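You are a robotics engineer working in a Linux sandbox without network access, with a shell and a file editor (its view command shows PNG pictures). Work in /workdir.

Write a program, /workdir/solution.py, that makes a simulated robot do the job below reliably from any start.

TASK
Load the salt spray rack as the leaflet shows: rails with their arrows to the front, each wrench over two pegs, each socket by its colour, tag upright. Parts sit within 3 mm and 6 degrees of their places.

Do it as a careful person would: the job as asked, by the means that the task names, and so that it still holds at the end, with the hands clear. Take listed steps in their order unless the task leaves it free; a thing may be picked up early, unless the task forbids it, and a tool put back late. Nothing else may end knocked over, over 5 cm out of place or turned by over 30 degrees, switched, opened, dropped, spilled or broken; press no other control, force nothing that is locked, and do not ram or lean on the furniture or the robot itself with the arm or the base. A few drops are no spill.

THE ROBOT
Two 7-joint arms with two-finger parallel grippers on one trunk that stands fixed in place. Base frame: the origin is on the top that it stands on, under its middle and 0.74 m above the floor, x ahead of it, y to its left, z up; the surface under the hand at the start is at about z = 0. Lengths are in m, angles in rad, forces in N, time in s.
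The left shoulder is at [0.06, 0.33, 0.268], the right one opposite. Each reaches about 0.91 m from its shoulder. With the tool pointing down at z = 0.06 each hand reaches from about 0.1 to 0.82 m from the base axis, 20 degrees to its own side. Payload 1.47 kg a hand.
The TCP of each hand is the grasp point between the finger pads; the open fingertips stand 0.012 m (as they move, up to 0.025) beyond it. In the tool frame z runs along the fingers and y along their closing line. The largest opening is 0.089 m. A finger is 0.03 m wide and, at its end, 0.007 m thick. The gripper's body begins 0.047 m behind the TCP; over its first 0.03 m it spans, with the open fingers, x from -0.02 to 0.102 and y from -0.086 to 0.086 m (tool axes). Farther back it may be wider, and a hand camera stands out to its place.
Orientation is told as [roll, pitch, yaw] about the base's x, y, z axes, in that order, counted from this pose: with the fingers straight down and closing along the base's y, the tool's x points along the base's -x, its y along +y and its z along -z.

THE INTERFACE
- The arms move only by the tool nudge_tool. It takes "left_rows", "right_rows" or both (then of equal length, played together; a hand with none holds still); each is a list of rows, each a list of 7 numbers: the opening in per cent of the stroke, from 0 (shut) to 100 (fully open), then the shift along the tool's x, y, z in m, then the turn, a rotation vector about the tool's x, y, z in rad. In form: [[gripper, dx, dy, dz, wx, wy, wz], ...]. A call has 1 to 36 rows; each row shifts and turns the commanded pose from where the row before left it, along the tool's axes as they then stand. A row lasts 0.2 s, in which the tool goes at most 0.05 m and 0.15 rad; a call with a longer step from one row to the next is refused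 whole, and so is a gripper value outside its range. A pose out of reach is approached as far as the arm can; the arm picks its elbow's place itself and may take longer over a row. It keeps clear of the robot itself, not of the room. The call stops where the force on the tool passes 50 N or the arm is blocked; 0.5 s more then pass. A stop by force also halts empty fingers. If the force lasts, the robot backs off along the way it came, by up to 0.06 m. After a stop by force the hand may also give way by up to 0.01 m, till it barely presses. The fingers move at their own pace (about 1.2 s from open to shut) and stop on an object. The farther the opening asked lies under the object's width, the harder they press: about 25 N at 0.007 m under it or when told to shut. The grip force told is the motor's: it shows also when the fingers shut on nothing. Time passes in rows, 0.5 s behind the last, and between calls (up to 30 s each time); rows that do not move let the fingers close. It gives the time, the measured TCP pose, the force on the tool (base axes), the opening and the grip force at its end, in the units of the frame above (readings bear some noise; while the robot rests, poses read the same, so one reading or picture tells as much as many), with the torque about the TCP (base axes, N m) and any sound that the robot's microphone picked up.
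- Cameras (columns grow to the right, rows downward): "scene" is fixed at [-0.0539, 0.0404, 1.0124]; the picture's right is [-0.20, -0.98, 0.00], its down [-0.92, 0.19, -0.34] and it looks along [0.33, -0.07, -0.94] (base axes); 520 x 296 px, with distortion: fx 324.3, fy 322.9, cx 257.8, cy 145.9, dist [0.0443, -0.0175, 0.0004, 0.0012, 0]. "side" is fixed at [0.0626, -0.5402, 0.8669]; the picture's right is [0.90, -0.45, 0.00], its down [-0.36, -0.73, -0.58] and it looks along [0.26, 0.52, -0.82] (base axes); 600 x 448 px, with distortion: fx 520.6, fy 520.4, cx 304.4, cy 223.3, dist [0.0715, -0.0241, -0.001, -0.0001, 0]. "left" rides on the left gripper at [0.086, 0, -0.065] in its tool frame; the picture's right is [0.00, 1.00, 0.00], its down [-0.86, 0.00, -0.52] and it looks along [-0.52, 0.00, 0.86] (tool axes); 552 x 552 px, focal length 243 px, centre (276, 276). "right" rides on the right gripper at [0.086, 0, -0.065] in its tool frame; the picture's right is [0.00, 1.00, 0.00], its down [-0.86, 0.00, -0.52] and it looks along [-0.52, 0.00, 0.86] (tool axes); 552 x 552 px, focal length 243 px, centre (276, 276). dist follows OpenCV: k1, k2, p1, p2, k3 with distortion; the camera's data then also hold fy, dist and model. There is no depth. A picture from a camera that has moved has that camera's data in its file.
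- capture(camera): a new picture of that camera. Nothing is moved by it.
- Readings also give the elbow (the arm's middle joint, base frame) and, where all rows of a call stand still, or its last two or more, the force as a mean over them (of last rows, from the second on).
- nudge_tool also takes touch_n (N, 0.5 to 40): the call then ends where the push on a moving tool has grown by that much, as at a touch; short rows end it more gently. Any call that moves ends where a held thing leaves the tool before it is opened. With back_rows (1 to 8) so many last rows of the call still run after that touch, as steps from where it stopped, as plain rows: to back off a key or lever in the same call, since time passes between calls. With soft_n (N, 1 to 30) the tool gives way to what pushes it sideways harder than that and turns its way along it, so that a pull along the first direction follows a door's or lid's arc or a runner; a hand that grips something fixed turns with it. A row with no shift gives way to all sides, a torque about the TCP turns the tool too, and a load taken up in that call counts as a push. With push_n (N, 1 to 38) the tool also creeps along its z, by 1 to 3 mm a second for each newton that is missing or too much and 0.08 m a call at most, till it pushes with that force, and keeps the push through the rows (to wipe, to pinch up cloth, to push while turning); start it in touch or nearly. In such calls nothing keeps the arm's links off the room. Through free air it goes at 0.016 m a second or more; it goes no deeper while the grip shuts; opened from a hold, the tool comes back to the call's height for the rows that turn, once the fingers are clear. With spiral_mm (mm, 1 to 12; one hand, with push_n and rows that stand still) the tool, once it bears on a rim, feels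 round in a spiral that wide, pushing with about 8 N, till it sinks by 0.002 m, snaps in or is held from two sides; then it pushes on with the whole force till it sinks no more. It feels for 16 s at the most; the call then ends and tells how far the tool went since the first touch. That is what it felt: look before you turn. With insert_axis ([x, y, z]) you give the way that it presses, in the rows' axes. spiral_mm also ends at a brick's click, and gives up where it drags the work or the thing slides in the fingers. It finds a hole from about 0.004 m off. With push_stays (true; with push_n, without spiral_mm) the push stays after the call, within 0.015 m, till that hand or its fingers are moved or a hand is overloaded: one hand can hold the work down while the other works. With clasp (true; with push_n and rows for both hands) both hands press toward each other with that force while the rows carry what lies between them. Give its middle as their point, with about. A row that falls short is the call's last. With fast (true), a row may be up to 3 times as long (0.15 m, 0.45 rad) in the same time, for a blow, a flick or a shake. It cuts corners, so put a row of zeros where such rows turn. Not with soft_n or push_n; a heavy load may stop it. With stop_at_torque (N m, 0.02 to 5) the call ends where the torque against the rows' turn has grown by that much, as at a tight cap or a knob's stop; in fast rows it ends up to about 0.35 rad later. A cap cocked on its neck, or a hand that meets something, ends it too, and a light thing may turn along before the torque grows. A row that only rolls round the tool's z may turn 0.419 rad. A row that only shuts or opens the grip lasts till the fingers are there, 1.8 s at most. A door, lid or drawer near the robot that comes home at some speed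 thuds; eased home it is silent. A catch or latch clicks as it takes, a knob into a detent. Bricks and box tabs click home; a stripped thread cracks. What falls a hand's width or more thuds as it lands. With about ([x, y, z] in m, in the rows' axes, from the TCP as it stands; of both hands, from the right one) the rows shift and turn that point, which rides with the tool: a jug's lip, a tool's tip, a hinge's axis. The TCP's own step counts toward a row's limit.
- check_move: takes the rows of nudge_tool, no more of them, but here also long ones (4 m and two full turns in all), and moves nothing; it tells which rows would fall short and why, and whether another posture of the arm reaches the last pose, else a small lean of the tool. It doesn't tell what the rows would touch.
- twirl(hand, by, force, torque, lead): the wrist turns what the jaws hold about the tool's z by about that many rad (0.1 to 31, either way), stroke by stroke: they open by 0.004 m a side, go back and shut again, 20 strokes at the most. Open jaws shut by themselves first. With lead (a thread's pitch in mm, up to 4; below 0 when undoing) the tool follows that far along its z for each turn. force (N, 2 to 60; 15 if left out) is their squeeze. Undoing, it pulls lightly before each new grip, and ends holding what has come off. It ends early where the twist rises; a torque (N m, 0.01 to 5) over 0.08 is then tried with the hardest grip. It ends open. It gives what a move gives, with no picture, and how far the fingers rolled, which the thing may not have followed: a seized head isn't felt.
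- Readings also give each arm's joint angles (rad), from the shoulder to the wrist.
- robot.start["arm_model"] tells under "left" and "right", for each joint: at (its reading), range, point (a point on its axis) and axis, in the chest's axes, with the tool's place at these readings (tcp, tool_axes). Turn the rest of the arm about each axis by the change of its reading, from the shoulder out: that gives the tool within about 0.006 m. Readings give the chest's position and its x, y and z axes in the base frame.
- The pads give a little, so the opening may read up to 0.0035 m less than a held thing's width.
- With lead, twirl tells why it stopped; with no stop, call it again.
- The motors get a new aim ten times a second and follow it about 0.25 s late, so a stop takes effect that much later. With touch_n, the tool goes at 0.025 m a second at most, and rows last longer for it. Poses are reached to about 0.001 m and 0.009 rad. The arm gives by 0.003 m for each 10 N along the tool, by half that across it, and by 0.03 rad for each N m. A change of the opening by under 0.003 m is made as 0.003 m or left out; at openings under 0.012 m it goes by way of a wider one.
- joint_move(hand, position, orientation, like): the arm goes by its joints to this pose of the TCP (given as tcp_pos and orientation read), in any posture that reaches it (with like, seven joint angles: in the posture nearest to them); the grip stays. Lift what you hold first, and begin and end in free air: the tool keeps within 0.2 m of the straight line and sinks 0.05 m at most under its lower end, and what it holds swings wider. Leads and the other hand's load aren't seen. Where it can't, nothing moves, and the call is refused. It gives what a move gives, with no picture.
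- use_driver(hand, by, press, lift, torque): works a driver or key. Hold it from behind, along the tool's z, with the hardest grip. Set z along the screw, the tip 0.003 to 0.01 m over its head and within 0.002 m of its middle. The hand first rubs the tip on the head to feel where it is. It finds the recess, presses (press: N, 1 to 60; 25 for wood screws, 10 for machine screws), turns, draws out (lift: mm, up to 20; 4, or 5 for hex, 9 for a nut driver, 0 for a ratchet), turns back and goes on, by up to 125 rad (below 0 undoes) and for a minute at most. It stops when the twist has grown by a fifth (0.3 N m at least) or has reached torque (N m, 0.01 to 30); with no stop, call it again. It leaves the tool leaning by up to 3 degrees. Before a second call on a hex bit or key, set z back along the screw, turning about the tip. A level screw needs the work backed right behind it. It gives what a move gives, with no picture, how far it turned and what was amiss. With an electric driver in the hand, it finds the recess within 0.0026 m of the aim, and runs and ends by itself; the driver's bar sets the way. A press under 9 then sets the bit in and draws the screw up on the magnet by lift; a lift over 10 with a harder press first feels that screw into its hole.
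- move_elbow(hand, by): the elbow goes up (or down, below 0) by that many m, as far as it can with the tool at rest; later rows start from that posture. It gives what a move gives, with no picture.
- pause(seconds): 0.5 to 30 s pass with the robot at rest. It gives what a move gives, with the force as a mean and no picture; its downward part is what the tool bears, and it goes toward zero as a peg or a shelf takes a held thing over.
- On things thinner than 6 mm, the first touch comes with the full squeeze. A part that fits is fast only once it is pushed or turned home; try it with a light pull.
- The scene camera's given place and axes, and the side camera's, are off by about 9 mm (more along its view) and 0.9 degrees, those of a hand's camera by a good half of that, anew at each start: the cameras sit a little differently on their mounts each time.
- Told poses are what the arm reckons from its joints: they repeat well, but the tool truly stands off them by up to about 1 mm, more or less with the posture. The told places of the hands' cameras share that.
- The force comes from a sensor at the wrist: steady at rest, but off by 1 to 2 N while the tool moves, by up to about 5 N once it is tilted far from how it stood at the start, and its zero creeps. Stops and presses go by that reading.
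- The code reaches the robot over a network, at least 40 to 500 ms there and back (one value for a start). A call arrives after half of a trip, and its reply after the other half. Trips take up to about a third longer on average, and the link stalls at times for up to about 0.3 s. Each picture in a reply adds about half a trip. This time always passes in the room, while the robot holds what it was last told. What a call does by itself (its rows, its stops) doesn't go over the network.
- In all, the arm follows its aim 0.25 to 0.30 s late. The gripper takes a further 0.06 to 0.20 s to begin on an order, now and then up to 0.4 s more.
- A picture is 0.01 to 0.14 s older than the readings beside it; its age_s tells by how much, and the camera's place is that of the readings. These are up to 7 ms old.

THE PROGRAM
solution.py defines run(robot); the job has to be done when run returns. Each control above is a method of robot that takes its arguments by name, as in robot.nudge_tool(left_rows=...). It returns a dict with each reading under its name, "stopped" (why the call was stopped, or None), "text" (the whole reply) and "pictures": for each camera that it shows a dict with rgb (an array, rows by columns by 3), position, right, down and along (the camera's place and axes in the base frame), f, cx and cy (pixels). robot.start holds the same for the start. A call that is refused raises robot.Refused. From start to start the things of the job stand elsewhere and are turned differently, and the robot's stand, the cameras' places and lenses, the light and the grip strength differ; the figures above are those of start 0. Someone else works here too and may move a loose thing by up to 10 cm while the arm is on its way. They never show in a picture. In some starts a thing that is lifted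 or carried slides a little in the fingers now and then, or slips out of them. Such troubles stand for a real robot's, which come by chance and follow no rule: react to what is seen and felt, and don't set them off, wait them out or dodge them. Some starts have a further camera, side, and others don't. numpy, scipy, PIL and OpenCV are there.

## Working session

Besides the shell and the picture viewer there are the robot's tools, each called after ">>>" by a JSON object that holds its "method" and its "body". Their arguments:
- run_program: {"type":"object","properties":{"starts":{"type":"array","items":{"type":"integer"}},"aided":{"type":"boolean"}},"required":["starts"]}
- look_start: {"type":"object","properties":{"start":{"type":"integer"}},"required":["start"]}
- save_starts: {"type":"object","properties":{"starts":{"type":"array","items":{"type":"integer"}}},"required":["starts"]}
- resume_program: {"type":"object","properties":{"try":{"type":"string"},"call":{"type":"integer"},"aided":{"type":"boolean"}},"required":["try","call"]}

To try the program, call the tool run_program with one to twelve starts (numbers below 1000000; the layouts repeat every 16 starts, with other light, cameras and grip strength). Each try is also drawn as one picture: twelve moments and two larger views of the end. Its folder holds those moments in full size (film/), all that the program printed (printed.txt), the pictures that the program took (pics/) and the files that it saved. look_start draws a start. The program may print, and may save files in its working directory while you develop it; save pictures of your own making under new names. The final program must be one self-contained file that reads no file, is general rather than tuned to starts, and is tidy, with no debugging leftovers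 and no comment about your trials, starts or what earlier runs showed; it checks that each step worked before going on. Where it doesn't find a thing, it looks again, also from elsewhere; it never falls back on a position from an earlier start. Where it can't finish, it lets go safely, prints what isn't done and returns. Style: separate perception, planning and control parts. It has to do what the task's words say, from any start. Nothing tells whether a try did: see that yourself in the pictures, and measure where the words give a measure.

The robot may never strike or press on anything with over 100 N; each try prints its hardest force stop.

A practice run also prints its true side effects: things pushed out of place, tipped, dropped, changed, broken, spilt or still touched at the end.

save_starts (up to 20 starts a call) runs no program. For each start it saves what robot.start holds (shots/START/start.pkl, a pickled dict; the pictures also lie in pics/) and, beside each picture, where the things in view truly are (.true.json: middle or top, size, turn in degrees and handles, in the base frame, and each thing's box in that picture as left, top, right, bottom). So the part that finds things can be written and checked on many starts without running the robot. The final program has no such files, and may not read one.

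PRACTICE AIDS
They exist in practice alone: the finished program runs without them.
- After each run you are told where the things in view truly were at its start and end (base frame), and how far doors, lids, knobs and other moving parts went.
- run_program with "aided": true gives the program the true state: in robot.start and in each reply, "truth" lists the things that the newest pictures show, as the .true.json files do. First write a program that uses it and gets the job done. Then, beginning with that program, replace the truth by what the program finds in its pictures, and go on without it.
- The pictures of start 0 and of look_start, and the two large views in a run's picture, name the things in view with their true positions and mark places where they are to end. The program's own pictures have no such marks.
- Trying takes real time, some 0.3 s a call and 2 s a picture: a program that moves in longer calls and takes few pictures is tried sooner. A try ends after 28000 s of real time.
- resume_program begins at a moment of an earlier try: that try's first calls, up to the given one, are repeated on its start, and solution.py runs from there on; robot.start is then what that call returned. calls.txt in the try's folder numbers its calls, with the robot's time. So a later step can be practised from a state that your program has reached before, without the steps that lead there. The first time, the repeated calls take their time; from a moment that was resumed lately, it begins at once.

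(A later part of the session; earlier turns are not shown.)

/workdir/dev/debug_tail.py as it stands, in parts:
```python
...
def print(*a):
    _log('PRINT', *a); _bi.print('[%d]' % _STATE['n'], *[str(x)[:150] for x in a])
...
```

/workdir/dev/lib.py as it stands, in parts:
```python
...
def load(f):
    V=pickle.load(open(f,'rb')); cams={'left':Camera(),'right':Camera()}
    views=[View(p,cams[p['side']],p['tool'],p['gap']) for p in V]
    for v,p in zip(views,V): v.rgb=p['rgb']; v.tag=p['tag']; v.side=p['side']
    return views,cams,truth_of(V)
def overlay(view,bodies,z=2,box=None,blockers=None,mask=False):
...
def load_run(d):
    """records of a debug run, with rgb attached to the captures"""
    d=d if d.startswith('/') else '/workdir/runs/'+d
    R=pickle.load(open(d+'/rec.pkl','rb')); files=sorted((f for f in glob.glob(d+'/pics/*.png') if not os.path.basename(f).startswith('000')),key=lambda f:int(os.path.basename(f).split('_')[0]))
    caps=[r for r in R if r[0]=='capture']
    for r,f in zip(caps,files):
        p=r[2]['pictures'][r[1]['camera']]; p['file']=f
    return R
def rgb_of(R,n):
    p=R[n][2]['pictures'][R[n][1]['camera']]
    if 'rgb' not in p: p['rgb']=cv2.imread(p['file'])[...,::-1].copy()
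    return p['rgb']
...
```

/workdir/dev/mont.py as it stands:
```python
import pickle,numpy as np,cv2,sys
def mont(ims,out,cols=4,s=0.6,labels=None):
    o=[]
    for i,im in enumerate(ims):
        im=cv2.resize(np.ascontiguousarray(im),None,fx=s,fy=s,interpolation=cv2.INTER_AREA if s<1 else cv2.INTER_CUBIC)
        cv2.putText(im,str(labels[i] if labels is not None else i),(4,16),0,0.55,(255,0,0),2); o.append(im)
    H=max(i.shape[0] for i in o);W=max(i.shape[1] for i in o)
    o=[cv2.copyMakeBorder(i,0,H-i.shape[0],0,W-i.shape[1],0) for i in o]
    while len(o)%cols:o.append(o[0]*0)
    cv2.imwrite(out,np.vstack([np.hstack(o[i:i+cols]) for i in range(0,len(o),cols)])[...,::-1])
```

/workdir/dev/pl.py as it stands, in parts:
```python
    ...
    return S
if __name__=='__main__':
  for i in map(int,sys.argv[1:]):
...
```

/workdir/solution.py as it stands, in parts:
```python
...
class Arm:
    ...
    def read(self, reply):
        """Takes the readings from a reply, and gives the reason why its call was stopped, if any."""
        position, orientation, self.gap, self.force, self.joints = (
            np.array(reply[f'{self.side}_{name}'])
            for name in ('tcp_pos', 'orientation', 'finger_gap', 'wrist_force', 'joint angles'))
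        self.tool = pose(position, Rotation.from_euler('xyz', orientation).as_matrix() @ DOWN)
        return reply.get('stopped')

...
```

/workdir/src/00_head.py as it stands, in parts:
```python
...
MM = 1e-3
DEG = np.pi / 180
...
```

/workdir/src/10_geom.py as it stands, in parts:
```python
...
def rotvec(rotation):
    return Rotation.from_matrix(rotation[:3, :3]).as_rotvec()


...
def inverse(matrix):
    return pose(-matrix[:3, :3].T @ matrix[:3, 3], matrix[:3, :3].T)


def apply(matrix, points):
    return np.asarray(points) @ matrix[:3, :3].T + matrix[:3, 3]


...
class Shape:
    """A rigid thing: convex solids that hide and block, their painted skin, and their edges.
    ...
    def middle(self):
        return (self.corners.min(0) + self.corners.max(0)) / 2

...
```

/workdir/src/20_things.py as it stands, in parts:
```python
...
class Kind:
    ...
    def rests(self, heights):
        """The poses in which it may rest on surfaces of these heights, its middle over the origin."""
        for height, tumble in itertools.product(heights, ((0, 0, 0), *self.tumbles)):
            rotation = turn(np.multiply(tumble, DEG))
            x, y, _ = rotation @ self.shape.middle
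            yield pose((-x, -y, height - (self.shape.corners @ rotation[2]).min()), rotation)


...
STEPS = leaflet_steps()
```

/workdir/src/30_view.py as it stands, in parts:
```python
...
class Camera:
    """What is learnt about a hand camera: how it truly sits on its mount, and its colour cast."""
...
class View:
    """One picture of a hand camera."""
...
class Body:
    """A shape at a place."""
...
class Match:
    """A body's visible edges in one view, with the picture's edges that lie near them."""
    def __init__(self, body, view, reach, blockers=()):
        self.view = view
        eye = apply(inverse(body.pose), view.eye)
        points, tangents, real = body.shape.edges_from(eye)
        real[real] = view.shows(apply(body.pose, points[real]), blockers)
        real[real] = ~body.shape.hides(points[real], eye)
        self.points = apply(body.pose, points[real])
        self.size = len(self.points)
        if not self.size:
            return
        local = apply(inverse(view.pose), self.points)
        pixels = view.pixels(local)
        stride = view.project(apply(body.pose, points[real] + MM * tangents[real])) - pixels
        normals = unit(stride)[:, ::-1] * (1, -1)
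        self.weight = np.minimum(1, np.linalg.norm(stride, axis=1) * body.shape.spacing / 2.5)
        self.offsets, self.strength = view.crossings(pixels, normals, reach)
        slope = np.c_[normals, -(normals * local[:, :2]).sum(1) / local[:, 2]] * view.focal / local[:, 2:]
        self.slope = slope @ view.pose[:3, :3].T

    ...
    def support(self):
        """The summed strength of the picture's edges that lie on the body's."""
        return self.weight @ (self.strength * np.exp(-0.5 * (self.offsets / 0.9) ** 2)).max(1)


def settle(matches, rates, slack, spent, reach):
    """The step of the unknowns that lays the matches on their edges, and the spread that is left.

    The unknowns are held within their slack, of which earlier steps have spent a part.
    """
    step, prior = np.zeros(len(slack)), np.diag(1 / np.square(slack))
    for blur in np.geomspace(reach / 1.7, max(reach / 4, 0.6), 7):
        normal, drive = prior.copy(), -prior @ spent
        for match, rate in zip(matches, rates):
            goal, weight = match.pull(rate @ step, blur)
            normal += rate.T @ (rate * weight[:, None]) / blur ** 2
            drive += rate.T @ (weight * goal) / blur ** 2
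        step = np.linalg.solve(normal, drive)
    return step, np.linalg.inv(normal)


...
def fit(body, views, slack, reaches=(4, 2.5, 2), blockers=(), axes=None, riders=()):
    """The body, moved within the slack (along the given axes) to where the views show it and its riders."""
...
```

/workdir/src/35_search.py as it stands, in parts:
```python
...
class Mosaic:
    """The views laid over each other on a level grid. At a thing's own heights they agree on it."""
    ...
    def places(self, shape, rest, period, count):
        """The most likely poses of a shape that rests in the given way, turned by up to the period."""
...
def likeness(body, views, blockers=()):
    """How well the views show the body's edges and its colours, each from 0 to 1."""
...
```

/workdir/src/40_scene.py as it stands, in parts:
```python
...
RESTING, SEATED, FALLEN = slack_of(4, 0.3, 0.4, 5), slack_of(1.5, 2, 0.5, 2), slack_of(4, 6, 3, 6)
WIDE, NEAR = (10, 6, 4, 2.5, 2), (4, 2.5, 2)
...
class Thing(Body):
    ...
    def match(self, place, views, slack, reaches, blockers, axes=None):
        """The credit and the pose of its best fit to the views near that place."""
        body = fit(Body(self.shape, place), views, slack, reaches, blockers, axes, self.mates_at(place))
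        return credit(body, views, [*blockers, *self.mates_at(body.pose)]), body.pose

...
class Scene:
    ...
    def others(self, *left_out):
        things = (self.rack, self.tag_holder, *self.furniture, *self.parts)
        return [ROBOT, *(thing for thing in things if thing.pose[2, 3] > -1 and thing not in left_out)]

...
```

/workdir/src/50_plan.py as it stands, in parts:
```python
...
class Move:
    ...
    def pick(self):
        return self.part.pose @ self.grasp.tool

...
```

View /workdir/v/a.png

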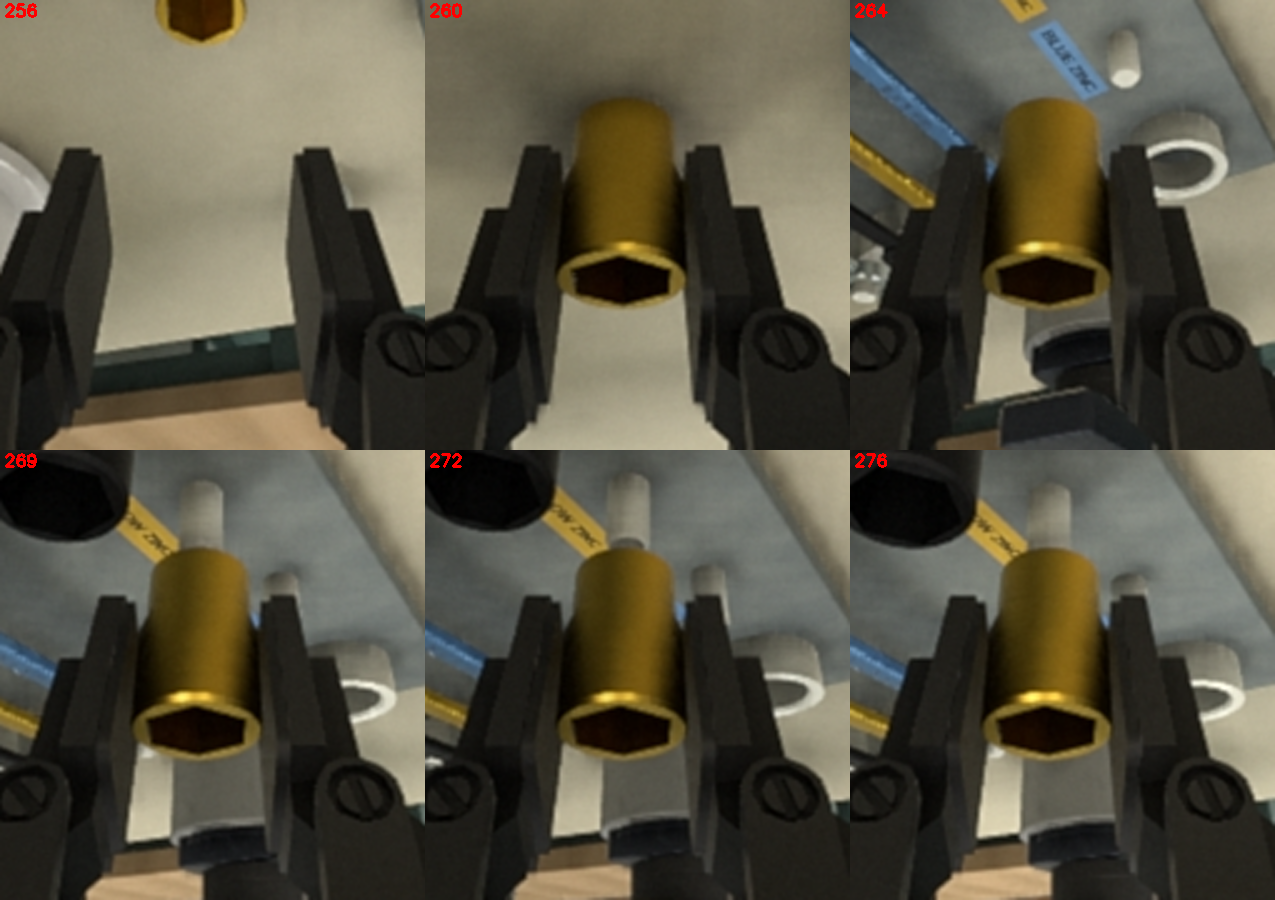

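```bash
cd /workdir/dev; python3 -c "
from lib import *
R=load_run('012_start1'); 
ns=[n for n in range(216,235) if R[n][0]=='capture']; print(ns)
R3=load_run('012_start3'); n3=[n for n in range(111,119) if R3[n][0]=='capture']
mont([rgb_of(R,n) for n in ns[:3]+ns[-3:]]+[rgb_of(R3,n) for n in n3],'/workdir/v/b.png',3,0.8,ns[:3]+ns[-3:]+n3)"
```

```text
[220, 222, 224, 227, 229, 231, 233]
```

View /workdir/v/b.png

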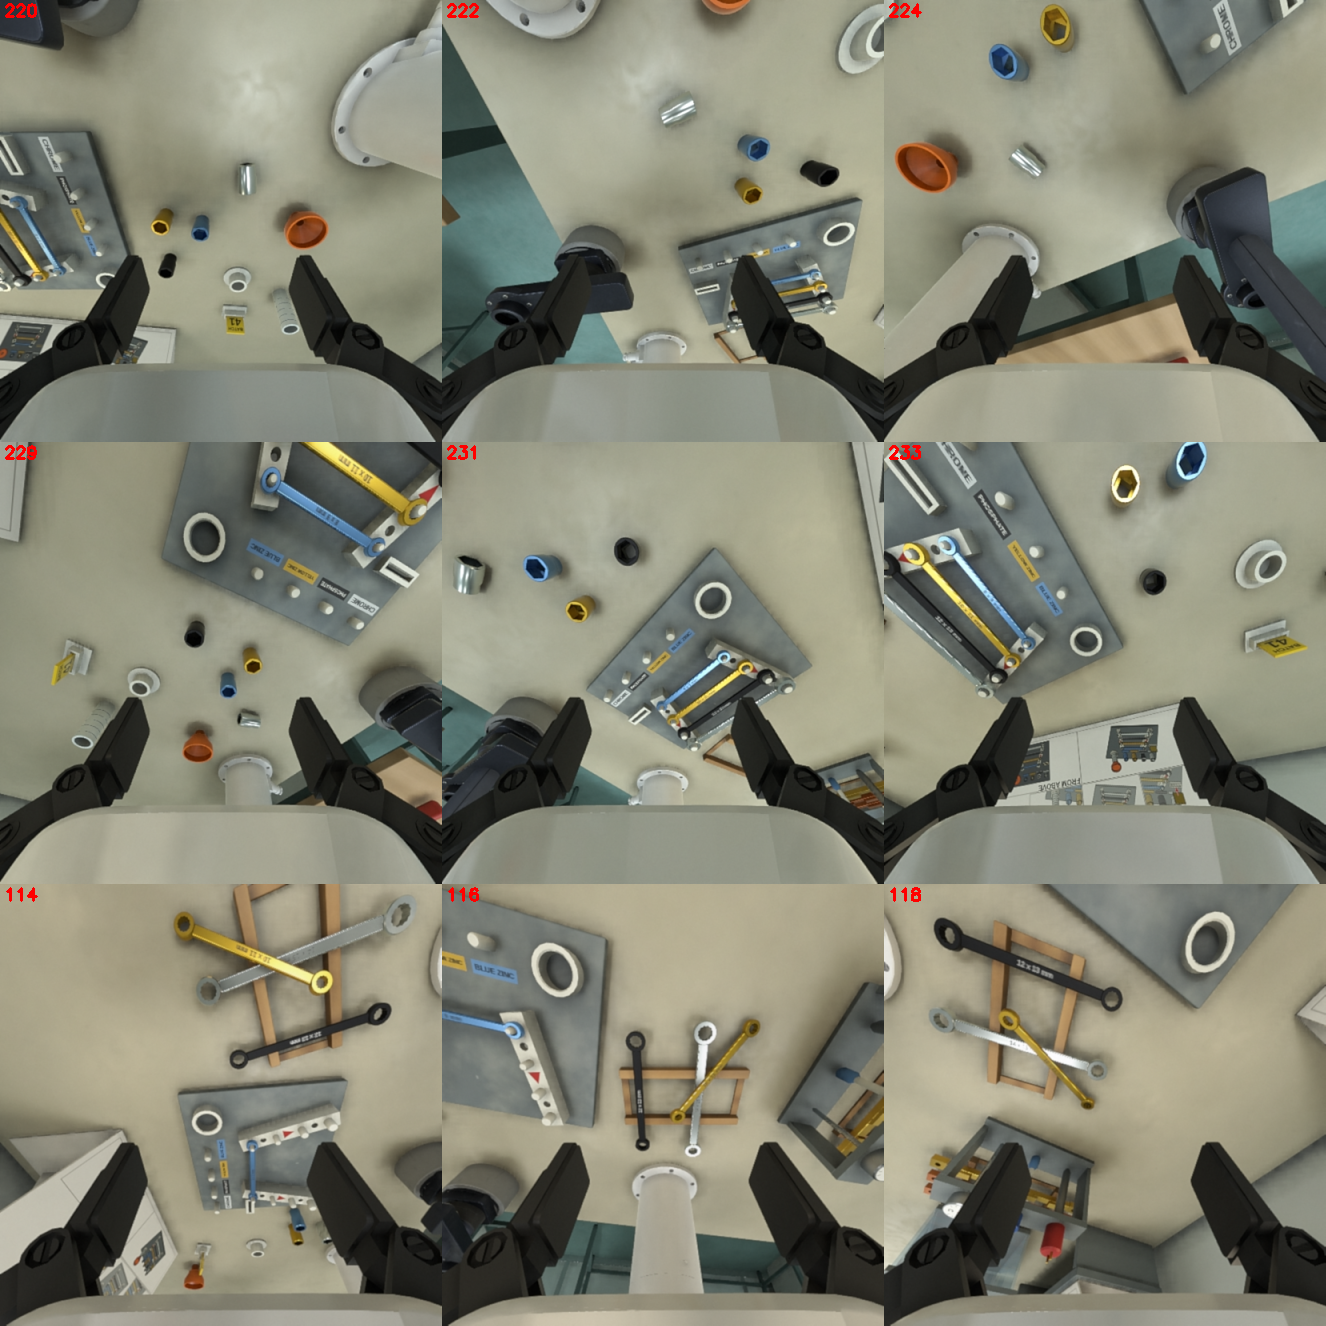

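```bash
cd /workdir/dev; cat > replay.py <<'EOF'
"""replay.py run N : replays the run's own solution.py until call N, and pickles the state (scene, cameras) at each search"""
import sys,pickle,os,numpy as np,cv2,glob
sys.path.insert(0,'/workdir/dev')
from lib import load_run,rgb_of
def replay(d,stop):
    R=load_run(d); G={'__name__':'sol'}; exec(compile(open('/workdir/runs/%s/solution.py'%d).read(),'sol','exec'),G)
    class Done(BaseException): pass
    class Rob:
        class Refused(Exception): pass
        start=R[0][2]; n=0
        def __getattr__(s,name):
            def call(**kw):
                Rob.n+=1
                if Rob.n>stop or Rob.n>=len(R): raise Done
                assert R[Rob.n][0]==name,(Rob.n,name,R[Rob.n][0])
                if name=='capture': rgb_of(R,Rob.n)
                if isinstance(R[Rob.n][2],str): raise Rob.Refused(R[Rob.n][2])
                return R[Rob.n][2]
            return call
    out=[]; f=G['Scene'].search; J=[]
    init=G['Job'].__init__
    def i2(s,r): init(s,r); J.append(s)
    G['Job'].__init__=i2
    look=G['Arm'].look
    def l2(s): v=look(s); v.n=Rob.n; v.side=s.side; return v
    G['Arm'].look=l2
    def search(s,things,views,area=G['TABLE'],fallen=False):
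        T=[s.rack,s.tag_holder]+s.furniture+s.parts
        if fallen:
            out.append(dict(run=d,n=Rob.n,poses=[t.pose for t in T],lost=[t.lost for t in T],mates=[[T.index(m) for m in t.mates] for t in T],area=area,
              views=[(v.n,v.side,v.tool,v.gap) for v in views],cams={a.side:(a.camera.correction,list(a.camera.tints)) for a in J[0].arms}))
            pickle.dump(out[-1],open('/workdir/dev/cases/%s_%d.pkl'%(d,Rob.n),'wb'))
        return f(s,things,views,area,fallen)
    G['Scene'].search=search; G['_STATE']['replay']=1
    try: G['run'](Rob())
    except Done: pass
if __name__=='__main__': replay(sys.argv[1],int(sys.argv[2]))
EOF
mkdir -p cases; export OMP_NUM_THREADS=1; (timeout 500 python3 replay.py 012_start1 233; timeout 300 python3 replay.py 012_start3 118) > o1.txt 2>&1 & (timeout 560 python3 replay.py 012_start21 315; timeout 300 python3 replay.py 012_start0 375) > o2.txt 2>&1; wait; cut -c1-200 o1.txt o2.txt; ls cases
```

```text
[200] Trying again: the fingers did not close on the silver socket.
[216] Trying again: the right hand was stopped: stopped in row 5 (right hand): the held thing left the tool; the commanded pose is now the measured one.
[233] Trying again: no way was found to take the silver socket to its place.
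[110] Trying again: the right hand was stopped: stopped in row 7 (right hand): the held thing left the tool; the commanded pose is now the measured one.
[118] Trying again: no way was found to take the gold wrench to its place.
[244] Trying again: the right hand was stopped: stopped in row 5 (right hand): the held thing left the tool; the commanded pose is now the measured one.
[307] Trying again: the tag is not seen in the hand.
[62] Trying again: the fingers did not close on the rail.
[154] Trying again: the gold wrench did not go onto its place.
[367] Trying again: the tag is not seen in the hand.
[375] Trying again: no way was found to take the tag to its place.
012_start0_162.pkl
012_start0_375.pkl
012_start0_69.pkl
012_start1_207.pkl
012_start1_224.pkl
012_start1_233.pkl
012_start21_252.pkl
012_start21_315.pkl
012_start3_118.pkl
```

```bash
cd /workdir/dev; cat >> lib.py <<'EOF'
_RUNS={}
def load_case(name):
    C=pickle.load(open('/workdir/dev/cases/%s.pkl'%name,'rb'))
    if C['run'] not in _RUNS: _RUNS[C['run']]=load_run(C['run'])
    R=_RUNS[C['run']]; S=Scene(); T=[S.rack,S.tag_holder]+S.furniture+S.parts
    for t,p,l,m in zip(T,C['poses'],C['lost'],C['mates']): t.pose,t.lost,t.mates=p,l,[T[k] for k in m]
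    cams={k:Camera(c,list(t)) for k,(c,t) in C['cams'].items()}; views=[]
    for n,side,tool,gap in C['views']:
        rgb=rgb_of(R,n); v=View(R[n][2]['pictures'][side],cams[side],tool,gap); v.rgb=rgb; v.n=n; views.append(v)
    return S,views,C['area']
EOF
cat > t1.py <<'EOF'
from lib import *
S,views,area=load_case('012_start1_224'); th=[p for p in S.parts if p.lost][0]; known=S.others(th); kind=th.kind
M=Mosaic(views,area,2.5*MM); out=[]
for rest in kind.rests((0,)):
    for sc,pl in M.places(kind.shape,rest,0 if rest[2,2]**2>.99 else 2*np.pi,4):
        c,p=th.match(pl,views,FALLEN,np.geomspace(7,2.5,4),known); b=Body(kind.shape,p)
        print('%.2f'%sc,(Body(kind.shape,pl).middle/MM).round(),'%.2f'%c,np.round(likeness(b,views,known),2),(b.middle/MM).round(),p[:3,2].round(2))
        if np.linalg.norm(b.middle[:2]-(.164,.185))<.02: out+=[overlay(v,[b],4,'auto') for v in views]
mont(out,'/workdir/v/a.png',6,1.3)
EOF
OMP_NUM_THREADS=1 python3 t1.py
```

```text
1.01 [343. 214.  19.] 0.47 [0.47 1.  ] [343. 212.  22.] [-0.03  0.02  1.  ]
0.87 [245. 134.  19.] 0.30 [0.73 0.24] [247. 134.  20.] [-0.  0.  1.]
0.79 [243.  79.  19.] 0.02 [0.74 0.01] [246.  78.  20.] [-0.03  0.01  1.  ]
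0.74 [335.  86.  19.] 0.28 [0.45 0.37] [333.  88.  21.] [-0.    0.01  1.  ]
0.74 [165. 181.  13.] 0.41 [0.41 0.99] [166. 182.   7.] [0.97 0.2  0.13]
0.73 [343. 216.  13.] 0.28 [0.28 1.  ] [345. 215.  12.] [-0.07 -1.   -0.04]
0.65 [158. -26.  13.] 0.27 [0.27 0.98] [157. -24.  21.] [ 1.   -0.03 -0.03]
0.64 [170. -61.  13.] 0.50 [0.5 1. ] [168. -59.   9.] [ 0.97  0.22 -0.01]
1.15 [345. 211.  19.] 0.47 [0.47 1.  ] [347. 211.  18.] [ 0.05 -0.01 -1.  ]
0.93 [248. 134.  19.] 0.51 [0.55 0.55] [246. 134.  23.] [ 0.06 -0.02 -1.  ]
0.87 [335.  86.  19.] 0.34 [0.34 0.81] [335.  86.  20.] [ 0.03  0.07 -1.  ]
0.85 [243.  76.  19.] 0.19 [0.22 0.51] [246.  79.  18.] [-0.05  0.02 -1.  ]
```

View /workdir/v/a.png

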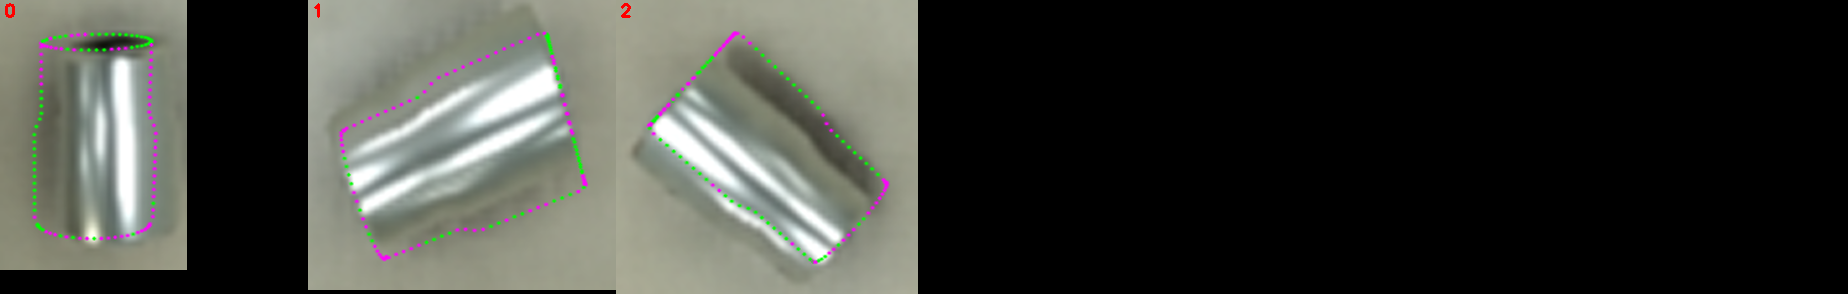

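```bash
cd /workdir/dev; cat > replay2.py <<'EOF'
"""dumps the in-hand views of each carry"""
import sys,pickle
import replay as RP, builtins
d=sys.argv[1]; OUT=[]
_exec=exec
def ex(code,G):
    _exec(code,G); J=G['Job']; pick=J.pick; ih=J.in_hand; look=G['Arm'].look
    def l(s): s.last=look(s); return s.last
    G['Arm'].look=l
    def p(s,m):
        h=pick(s,m); v=s.arm.last
        OUT.append(dict(run=d,part=s.scene.parts.index(m.part),held=h,plan=G['inverse'](m.grasp.tool),views=[(v.n,v.side,v.tool,v.gap)],cam=(s.arm.camera.correction,list(s.arm.camera.tints)))); return h
    def i(s,part,v,held):
        OUT[-1]['views'].append((v.n,v.side,v.tool,v.gap)); pickle.dump(OUT,open('cases/carry_%s.pkl'%d,'wb')); return ih(s,part,v,held)
    J.pick=p; J.in_hand=i
RP.exec=ex
RP.replay(d,int(sys.argv[2]))
EOF
export OMP_NUM_THREADS=1; (timeout 500 python3 replay2.py 012_start1 214; timeout 300 python3 replay2.py 012_start3 108) > o1.txt 2>&1 & (timeout 560 python3 replay2.py 012_start21 400; timeout 300 python3 replay2.py 012_start0 367) > o2.txt 2>&1; wait; tail -n2 o1.txt o2.txt | cut -c1-200; ls cases
```

```text
==> o1.txt <==
[200] Trying again: the fingers did not close on the silver socket.

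==> o2.txt <==
[154] Trying again: the gold wrench did not go onto its place.
[367] Trying again: the tag is not seen in the hand.
012_start0_162.pkl
012_start0_375.pkl
012_start0_69.pkl
012_start1_207.pkl
012_start1_224.pkl
012_start1_233.pkl
012_start21_252.pkl
012_start21_315.pkl
012_start21_352.pkl
012_start21_384.pkl
012_start3_118.pkl
carry_012_start0.pkl
carry_012_start1.pkl
carry_012_start21.pkl
carry_012_start3.pkl
```

```bash
cd /workdir; python3 - <<'EOF'
import re
p='src/30_view.py'; s=open(p).read()
s=s.replace("""        self.points = apply(body.pose, points[real])
        self.size""","""        self.points, self.tangents = apply(body.pose, points[real]), tangents[real]
        self.size""")
s=s.replace("""def settle(matches""","""def as_seen(body, view):
    \"\"\"The body's shape with only those edges that the view shows, each just where it shows it.\"\"\"
    shape, match = Shape(spacing=body.shape.spacing), Match(body, view, 3)
    shape.corners = body.shape.corners
    if match.size:
        nearness = match.strength * np.exp(-0.5 * (match.offsets / 1.5) ** 2)
        offsets = match.offsets[np.arange(match.size), nearness.argmax(1)]
        points = match.points + match.slope * (offsets / (match.slope ** 2).sum(1))[:, None]
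        shown = nearness.max(1) > 0.25
        shape.points, shape.tangents = apply(inverse(body.pose), points[shown]), match.tangents[shown]
    return shape


def settle(matches""")
open(p,'w').write(s)
EOF
cd dev; cat > t2.py <<'EOF'
from lib import *
def d6(a,b,c): return np.r_[(apply(b,c)-apply(a,c))/MM,rotvec(b[:3,:3]@a[:3,:3].T)/DEG].round(1)
np.set_printoptions(precision=1)
for d in sys.argv[1:]:
  R=load_run(d)
  for C in pickle.load(open('cases/carry_%s.pkl'%d,'rb')):
    cam=Camera(C['cam'][0],list(C['cam'][1])); V=[]
    for n,side,tool,gap in C['views'][:3]:
        rgb_of(R,n); V.append(View(R[n][2]['pictures'][side],cam,tool,gap))
    kind=STEPS[C['part']].kind; h=C['held']; sh=as_seen(Body(kind.shape,V[0].tool@h),V[0]); line='%s %d n%d'%(kind.name[:9],C['views'][0][0],len(sh.points))
    def sup(b,v): m=Match(b,v,2); return m.support()/m.weight.sum()
    for v in V[1:]:
        b0=Body(sh,v.tool@h)
        bn=fit(b0,[v],np.array([.3*MM,1*MM,.3*MM,.2*DEG,.3*DEG,.3*DEG]),(4,2.5,2),(),v.tool)
        bw=fit(bn,[v],np.array([3*MM,.5*MM,4*MM,.3*DEG,5*DEG,.3*DEG]),WIDE,(),v.tool)
        line+=' | %.2f %.2f %s %.2f %s'%(sup(b0,v),sup(bn,v),d6(h,inverse(v.tool)@bn.pose,sh.middle)[[1,3,5]],sup(bw,v),d6(h,inverse(v.tool)@bw.pose,sh.middle)[[0,2,4]])
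    print(line)
EOF
OMP_NUM_THREADS=1 python3 t2.py 012_start0 012_start1 012_start3 012_start21
```

```text
rail 42 n247 | 0.34 0.85 [-1.  -0.1  0.1] 0.85 [-0.1  0.5  0.1] | 0.38 0.85 [-1.1 -0.1  0.1] 0.85 [-0.2  0.4  0.1]
rail 76 n256 | 0.38 0.83 [-0.9 -0.1  0. ] 0.83 [ 0.2  0.  -0. ] | 0.48 0.82 [-0.6 -0.1  0.1] 0.82 [ 0.1  0.1 -0. ]
blue wren 96 n135 | 0.39 0.77 [ 1.1  0.  -0.1] 0.77 [ 1.  -0.5  0.1] | 0.46 0.78 [ 0.9  0.  -0. ] 0.77 [ 0.9 -0.5  0. ]
gold wren 119 n167 | 0.55 0.80 [0.7 0.  0.2] 0.80 [ 0.7 -0.2 -0.2] | 0.50 0.85 [0.7 0.  0.2] 0.85 [ 0.6 -0.3 -0.2]
black wre 169 n197 | 0.53 0.89 [1.1 0.  0.1] 0.89 [ 0.3 -0.4 -0.2] | 0.55 0.89 [ 1.1  0.  -0. ] 0.89 [ 0.6 -0.5 -0.2]
silver wr 189 n192 | 0.38 0.77 [ 1.2 -0.   0. ] 0.77 [ 0.3 -0.2 -0.1] | 0.40 0.78 [ 1.2 -0.  -0. ] 0.77 [ 0.3 -0.4 -0.1]
silver so 209 n59 | 0.56 0.56 [ 0.1  0.  -0. ] 0.70 [-5.   3.6  5.5] | 0.46 0.52 [-0.2  0.  -0. ] 0.49 [-3.1 -0.   2.1]
black soc 236 n70 | 0.84 0.85 [-0.1 -0.   0. ] 0.85 [-0.1  0.1 -0. ] | 0.44 0.80 [-0.1 -0.   0. ] 0.86 [ 0.6 -1.6 -2.9]
gold sock 260 n71 | 0.76 0.78 [-0.1  0.  -0. ] 0.77 [-0.7  0.2  4.2] | 0.72 0.75 [-0.1  0.1 -0. ] 0.75 [-0.5 -0.2  4. ]
blue sock 293 n72 | 0.60 0.67 [-0.2 -0.1  0.1] 0.72 [-2.1  3.6  2.9] | 0.56 0.78 [ 0. -0.  0.] 0.80 [-2.4  4.4  3.2]
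tag 333 n22 | 0.82 0.84 [ 0. -0. -0.] 0.84 [ 0.  -2.  -0.8] | 0.80 0.84 [ 0.1 -0.1 -0.1] 0.93 [ 1.9 -0.1  0.3]
rail 40 n228 | 0.25 0.82 [-1.  -0.   0.1] 0.82 [-0.5 -0.  -0.2] | 0.26 0.85 [-1.1 -0.   0.1] 0.85 [-0.3 -0.3 -0.1]
rail 68 n247 | 0.22 0.81 [-1.5 -0.  -0. ] 0.81 [ 0.   0.3 -0.1] | 0.25 0.82 [-1.5  0.  -0. ] 0.83 [ 0.1  0.1 -0. ]
blue wren 92 n128 | 0.32 0.58 [ 0.2 -0.1 -0.2] 0.64 [0.7 1.3 0.2] | 0.34 0.58 [-0.2  0.   0.2] 0.59 [ 0.3  0.6 -0.5]
gold wren 116 n160 | 0.33 0.63 [ 0.3 -0.   0.1] 0.70 [0.8 1.6 0.4] | 0.30 0.64 [0.2 0.  0.1] 0.65 [0.7 1.2 0.1]
black wre 136 n179 | 0.61 0.77 [0.2 0.  0. ] 0.78 [0.2 0.  0. ] | 0.67 0.84 [-0.1 -0.  -0. ] 0.84 [0.3 0.2 0. ]
silver wr 168 n206 | 0.44 0.66 [0.2 0.  0. ] 0.66 [-0.3  0.2  0.3] | 0.43 0.71 [ 0.9  0.  -0. ] 0.72 [-0.1 -0.4  0. ]
rail 40 n247 | 0.61 0.81 [ 0.2 -0.1 -0. ] 0.81 [-0.2 -0.5 -0. ] | 0.78 0.85 [ 0.  -0.1 -0. ] 0.85 [-0.1 -0.2 -0. ]
rail 59 n251 | 0.76 0.86 [ 0.2 -0.   0. ] 0.86 [ 0.  -0.   0.1] | 0.83 0.86 [-0.1  0.   0.1] 0.86 [-0.1 -0.1  0. ]
blue wren 83 n128 | 0.32 0.65 [ 0.5 -0.   0.1] 0.65 [ 0.9 -0.3 -0.2] | 0.34 0.69 [ 0.6 -0.1  0.1] 0.69 [ 1.  -0.  -0.3]
rail 40 n226 | 0.61 0.79 [ 0.2 -0.   0. ] 0.79 [ 0.5 -0.3 -0.1] | 0.64 0.81 [ 0.2  0.  -0. ] 0.81 [ 0.5 -0.1 -0.1]
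rail 62 n255 | 0.30 0.39 [ 0.6 -0.   0.2] 0.87 [1.1 4.  0.1] | 0.34 0.41 [ 0.8 -0.1  0.1] 0.87 [1.  4.1 0.1]
blue wren 86 n132 | 0.62 0.83 [ 0.5  0.  -0.1] 0.83 [ 0.1  0.3 -0. ] | 0.83 0.86 [-0.2  0.   0.1] 0.86 [-0.   0.1 -0.1]
gold wren 106 n168 | 0.72 0.86 [ 0.1  0.  -0. ] 0.86 [ 0.4 -0.3  0.2] | 0.69 0.85 [ 0.3  0.  -0. ] 0.84 [ 0.  -0.3  0.1]
black wre 126 n171 | 0.85 0.89 [-0.   0.  -0.1] 0.89 [-0.1 -0.1  0.1] | 0.78 0.89 [ 0.1  0.  -0. ] 0.89 [0.3 0.1 0.1]
silver wr 146 n213 | 0.50 0.69 [ 0.3  0.1 -0. ] 0.68 [ 0.2 -0.4 -0. ] | 0.53 0.69 [0.2 0.1 0. ] 0.69 [-0.2 -0.1 -0. ]
silver so 182 n54 | 0.62 0.75 [-0.3  0.1 -0. ] 0.76 [-1.1  1.2 -0.6] | 0.60 0.70 [-0.1 -0.   0. ] 0.70 [-1.3  0.6 -0.6]
black soc 202 n68 | 0.71 0.79 [ 0.3  0.1 -0. ] 0.81 [-2.6  2.   5.1] | 0.63 0.79 [0.3 0.1 0. ] 0.82 [-2.8  1.9  5.1]
gold sock 222 n73 | 0.66 0.80 [ 0.  0. -0.] 0.81 [-0.2 -0.3 -0.2] | 0.58 0.81 [-0.3 -0.  -0. ] 0.81 [-0.4 -0.3 -0.3]
blue sock 242 n70
blue sock 260 n43 | 0.69 0.77 [ 0.4 -0.  -0. ] 0.82 [-1.7  2.3 -1.8] | 0.67 0.71 [ 0.3 -0.  -0.1] 0.78 [-1.5  1.8 -2. ]
tag 286 n22 | 0.55 0.89 [ 0.4 -0.   0. ] 0.89 [-0.4 -0.9  0.2] | 0.76 0.82 [-0. -0. -0.] 0.93 [1.6 1.  0.9]
tag 322 n40 | 0.71 0.73 [ 0.1  0.  -0.1] 0.75 [ 0.6  1.6 -0.8] | 0.55 0.69 [ 0.5 -0.  -0.1] 0.52 [4.6 0.3 2.3]
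tag 359 n51 | 0.81 0.84 [-0.  0. -0.] 0.80 [0.5 0.9 0.5] | 0.65 0.91 [-0.4  0.1 -0.1] 0.92 [ 1.  -2.3  2.3]
tag 393 n37 | 0.56 0.86 [-0.4  0.  -0. ] 0.94 [-1.5 -4.9  0.9]
```

```bash
cd /workdir/dev; cat > t3.py <<'EOF'
from lib import *
ims=[];L=[]
for d,n0 in (('012_start0',209),('012_start0',293),('012_start21',202),('012_start21',260)):
  R=load_run(d)
  for C in pickle.load(open('cases/carry_%s.pkl'%d,'rb')):
    if C['views'][0][0]!=n0: continue
    cam=Camera(C['cam'][0],list(C['cam'][1]))
    for n,side,tool,gap in C['views'][:3]:
        rgb=rgb_of(R,n); v=View(R[n][2]['pictures'][side],cam,tool,gap); v.rgb=rgb
        ims.append(overlay(v,[Body(STEPS[C['part']].kind.shape,tool@C['held'])],3,(225,255,330,385))); L.append(n)
mont([ims[i] for i in (0,1,2,3,4,5,6,7,8,9,10,11)],'/workdir/v/a.png',6,1,L)
EOF
OMP_NUM_THREADS=1 python3 t3.py
```

```text
(no output)
```

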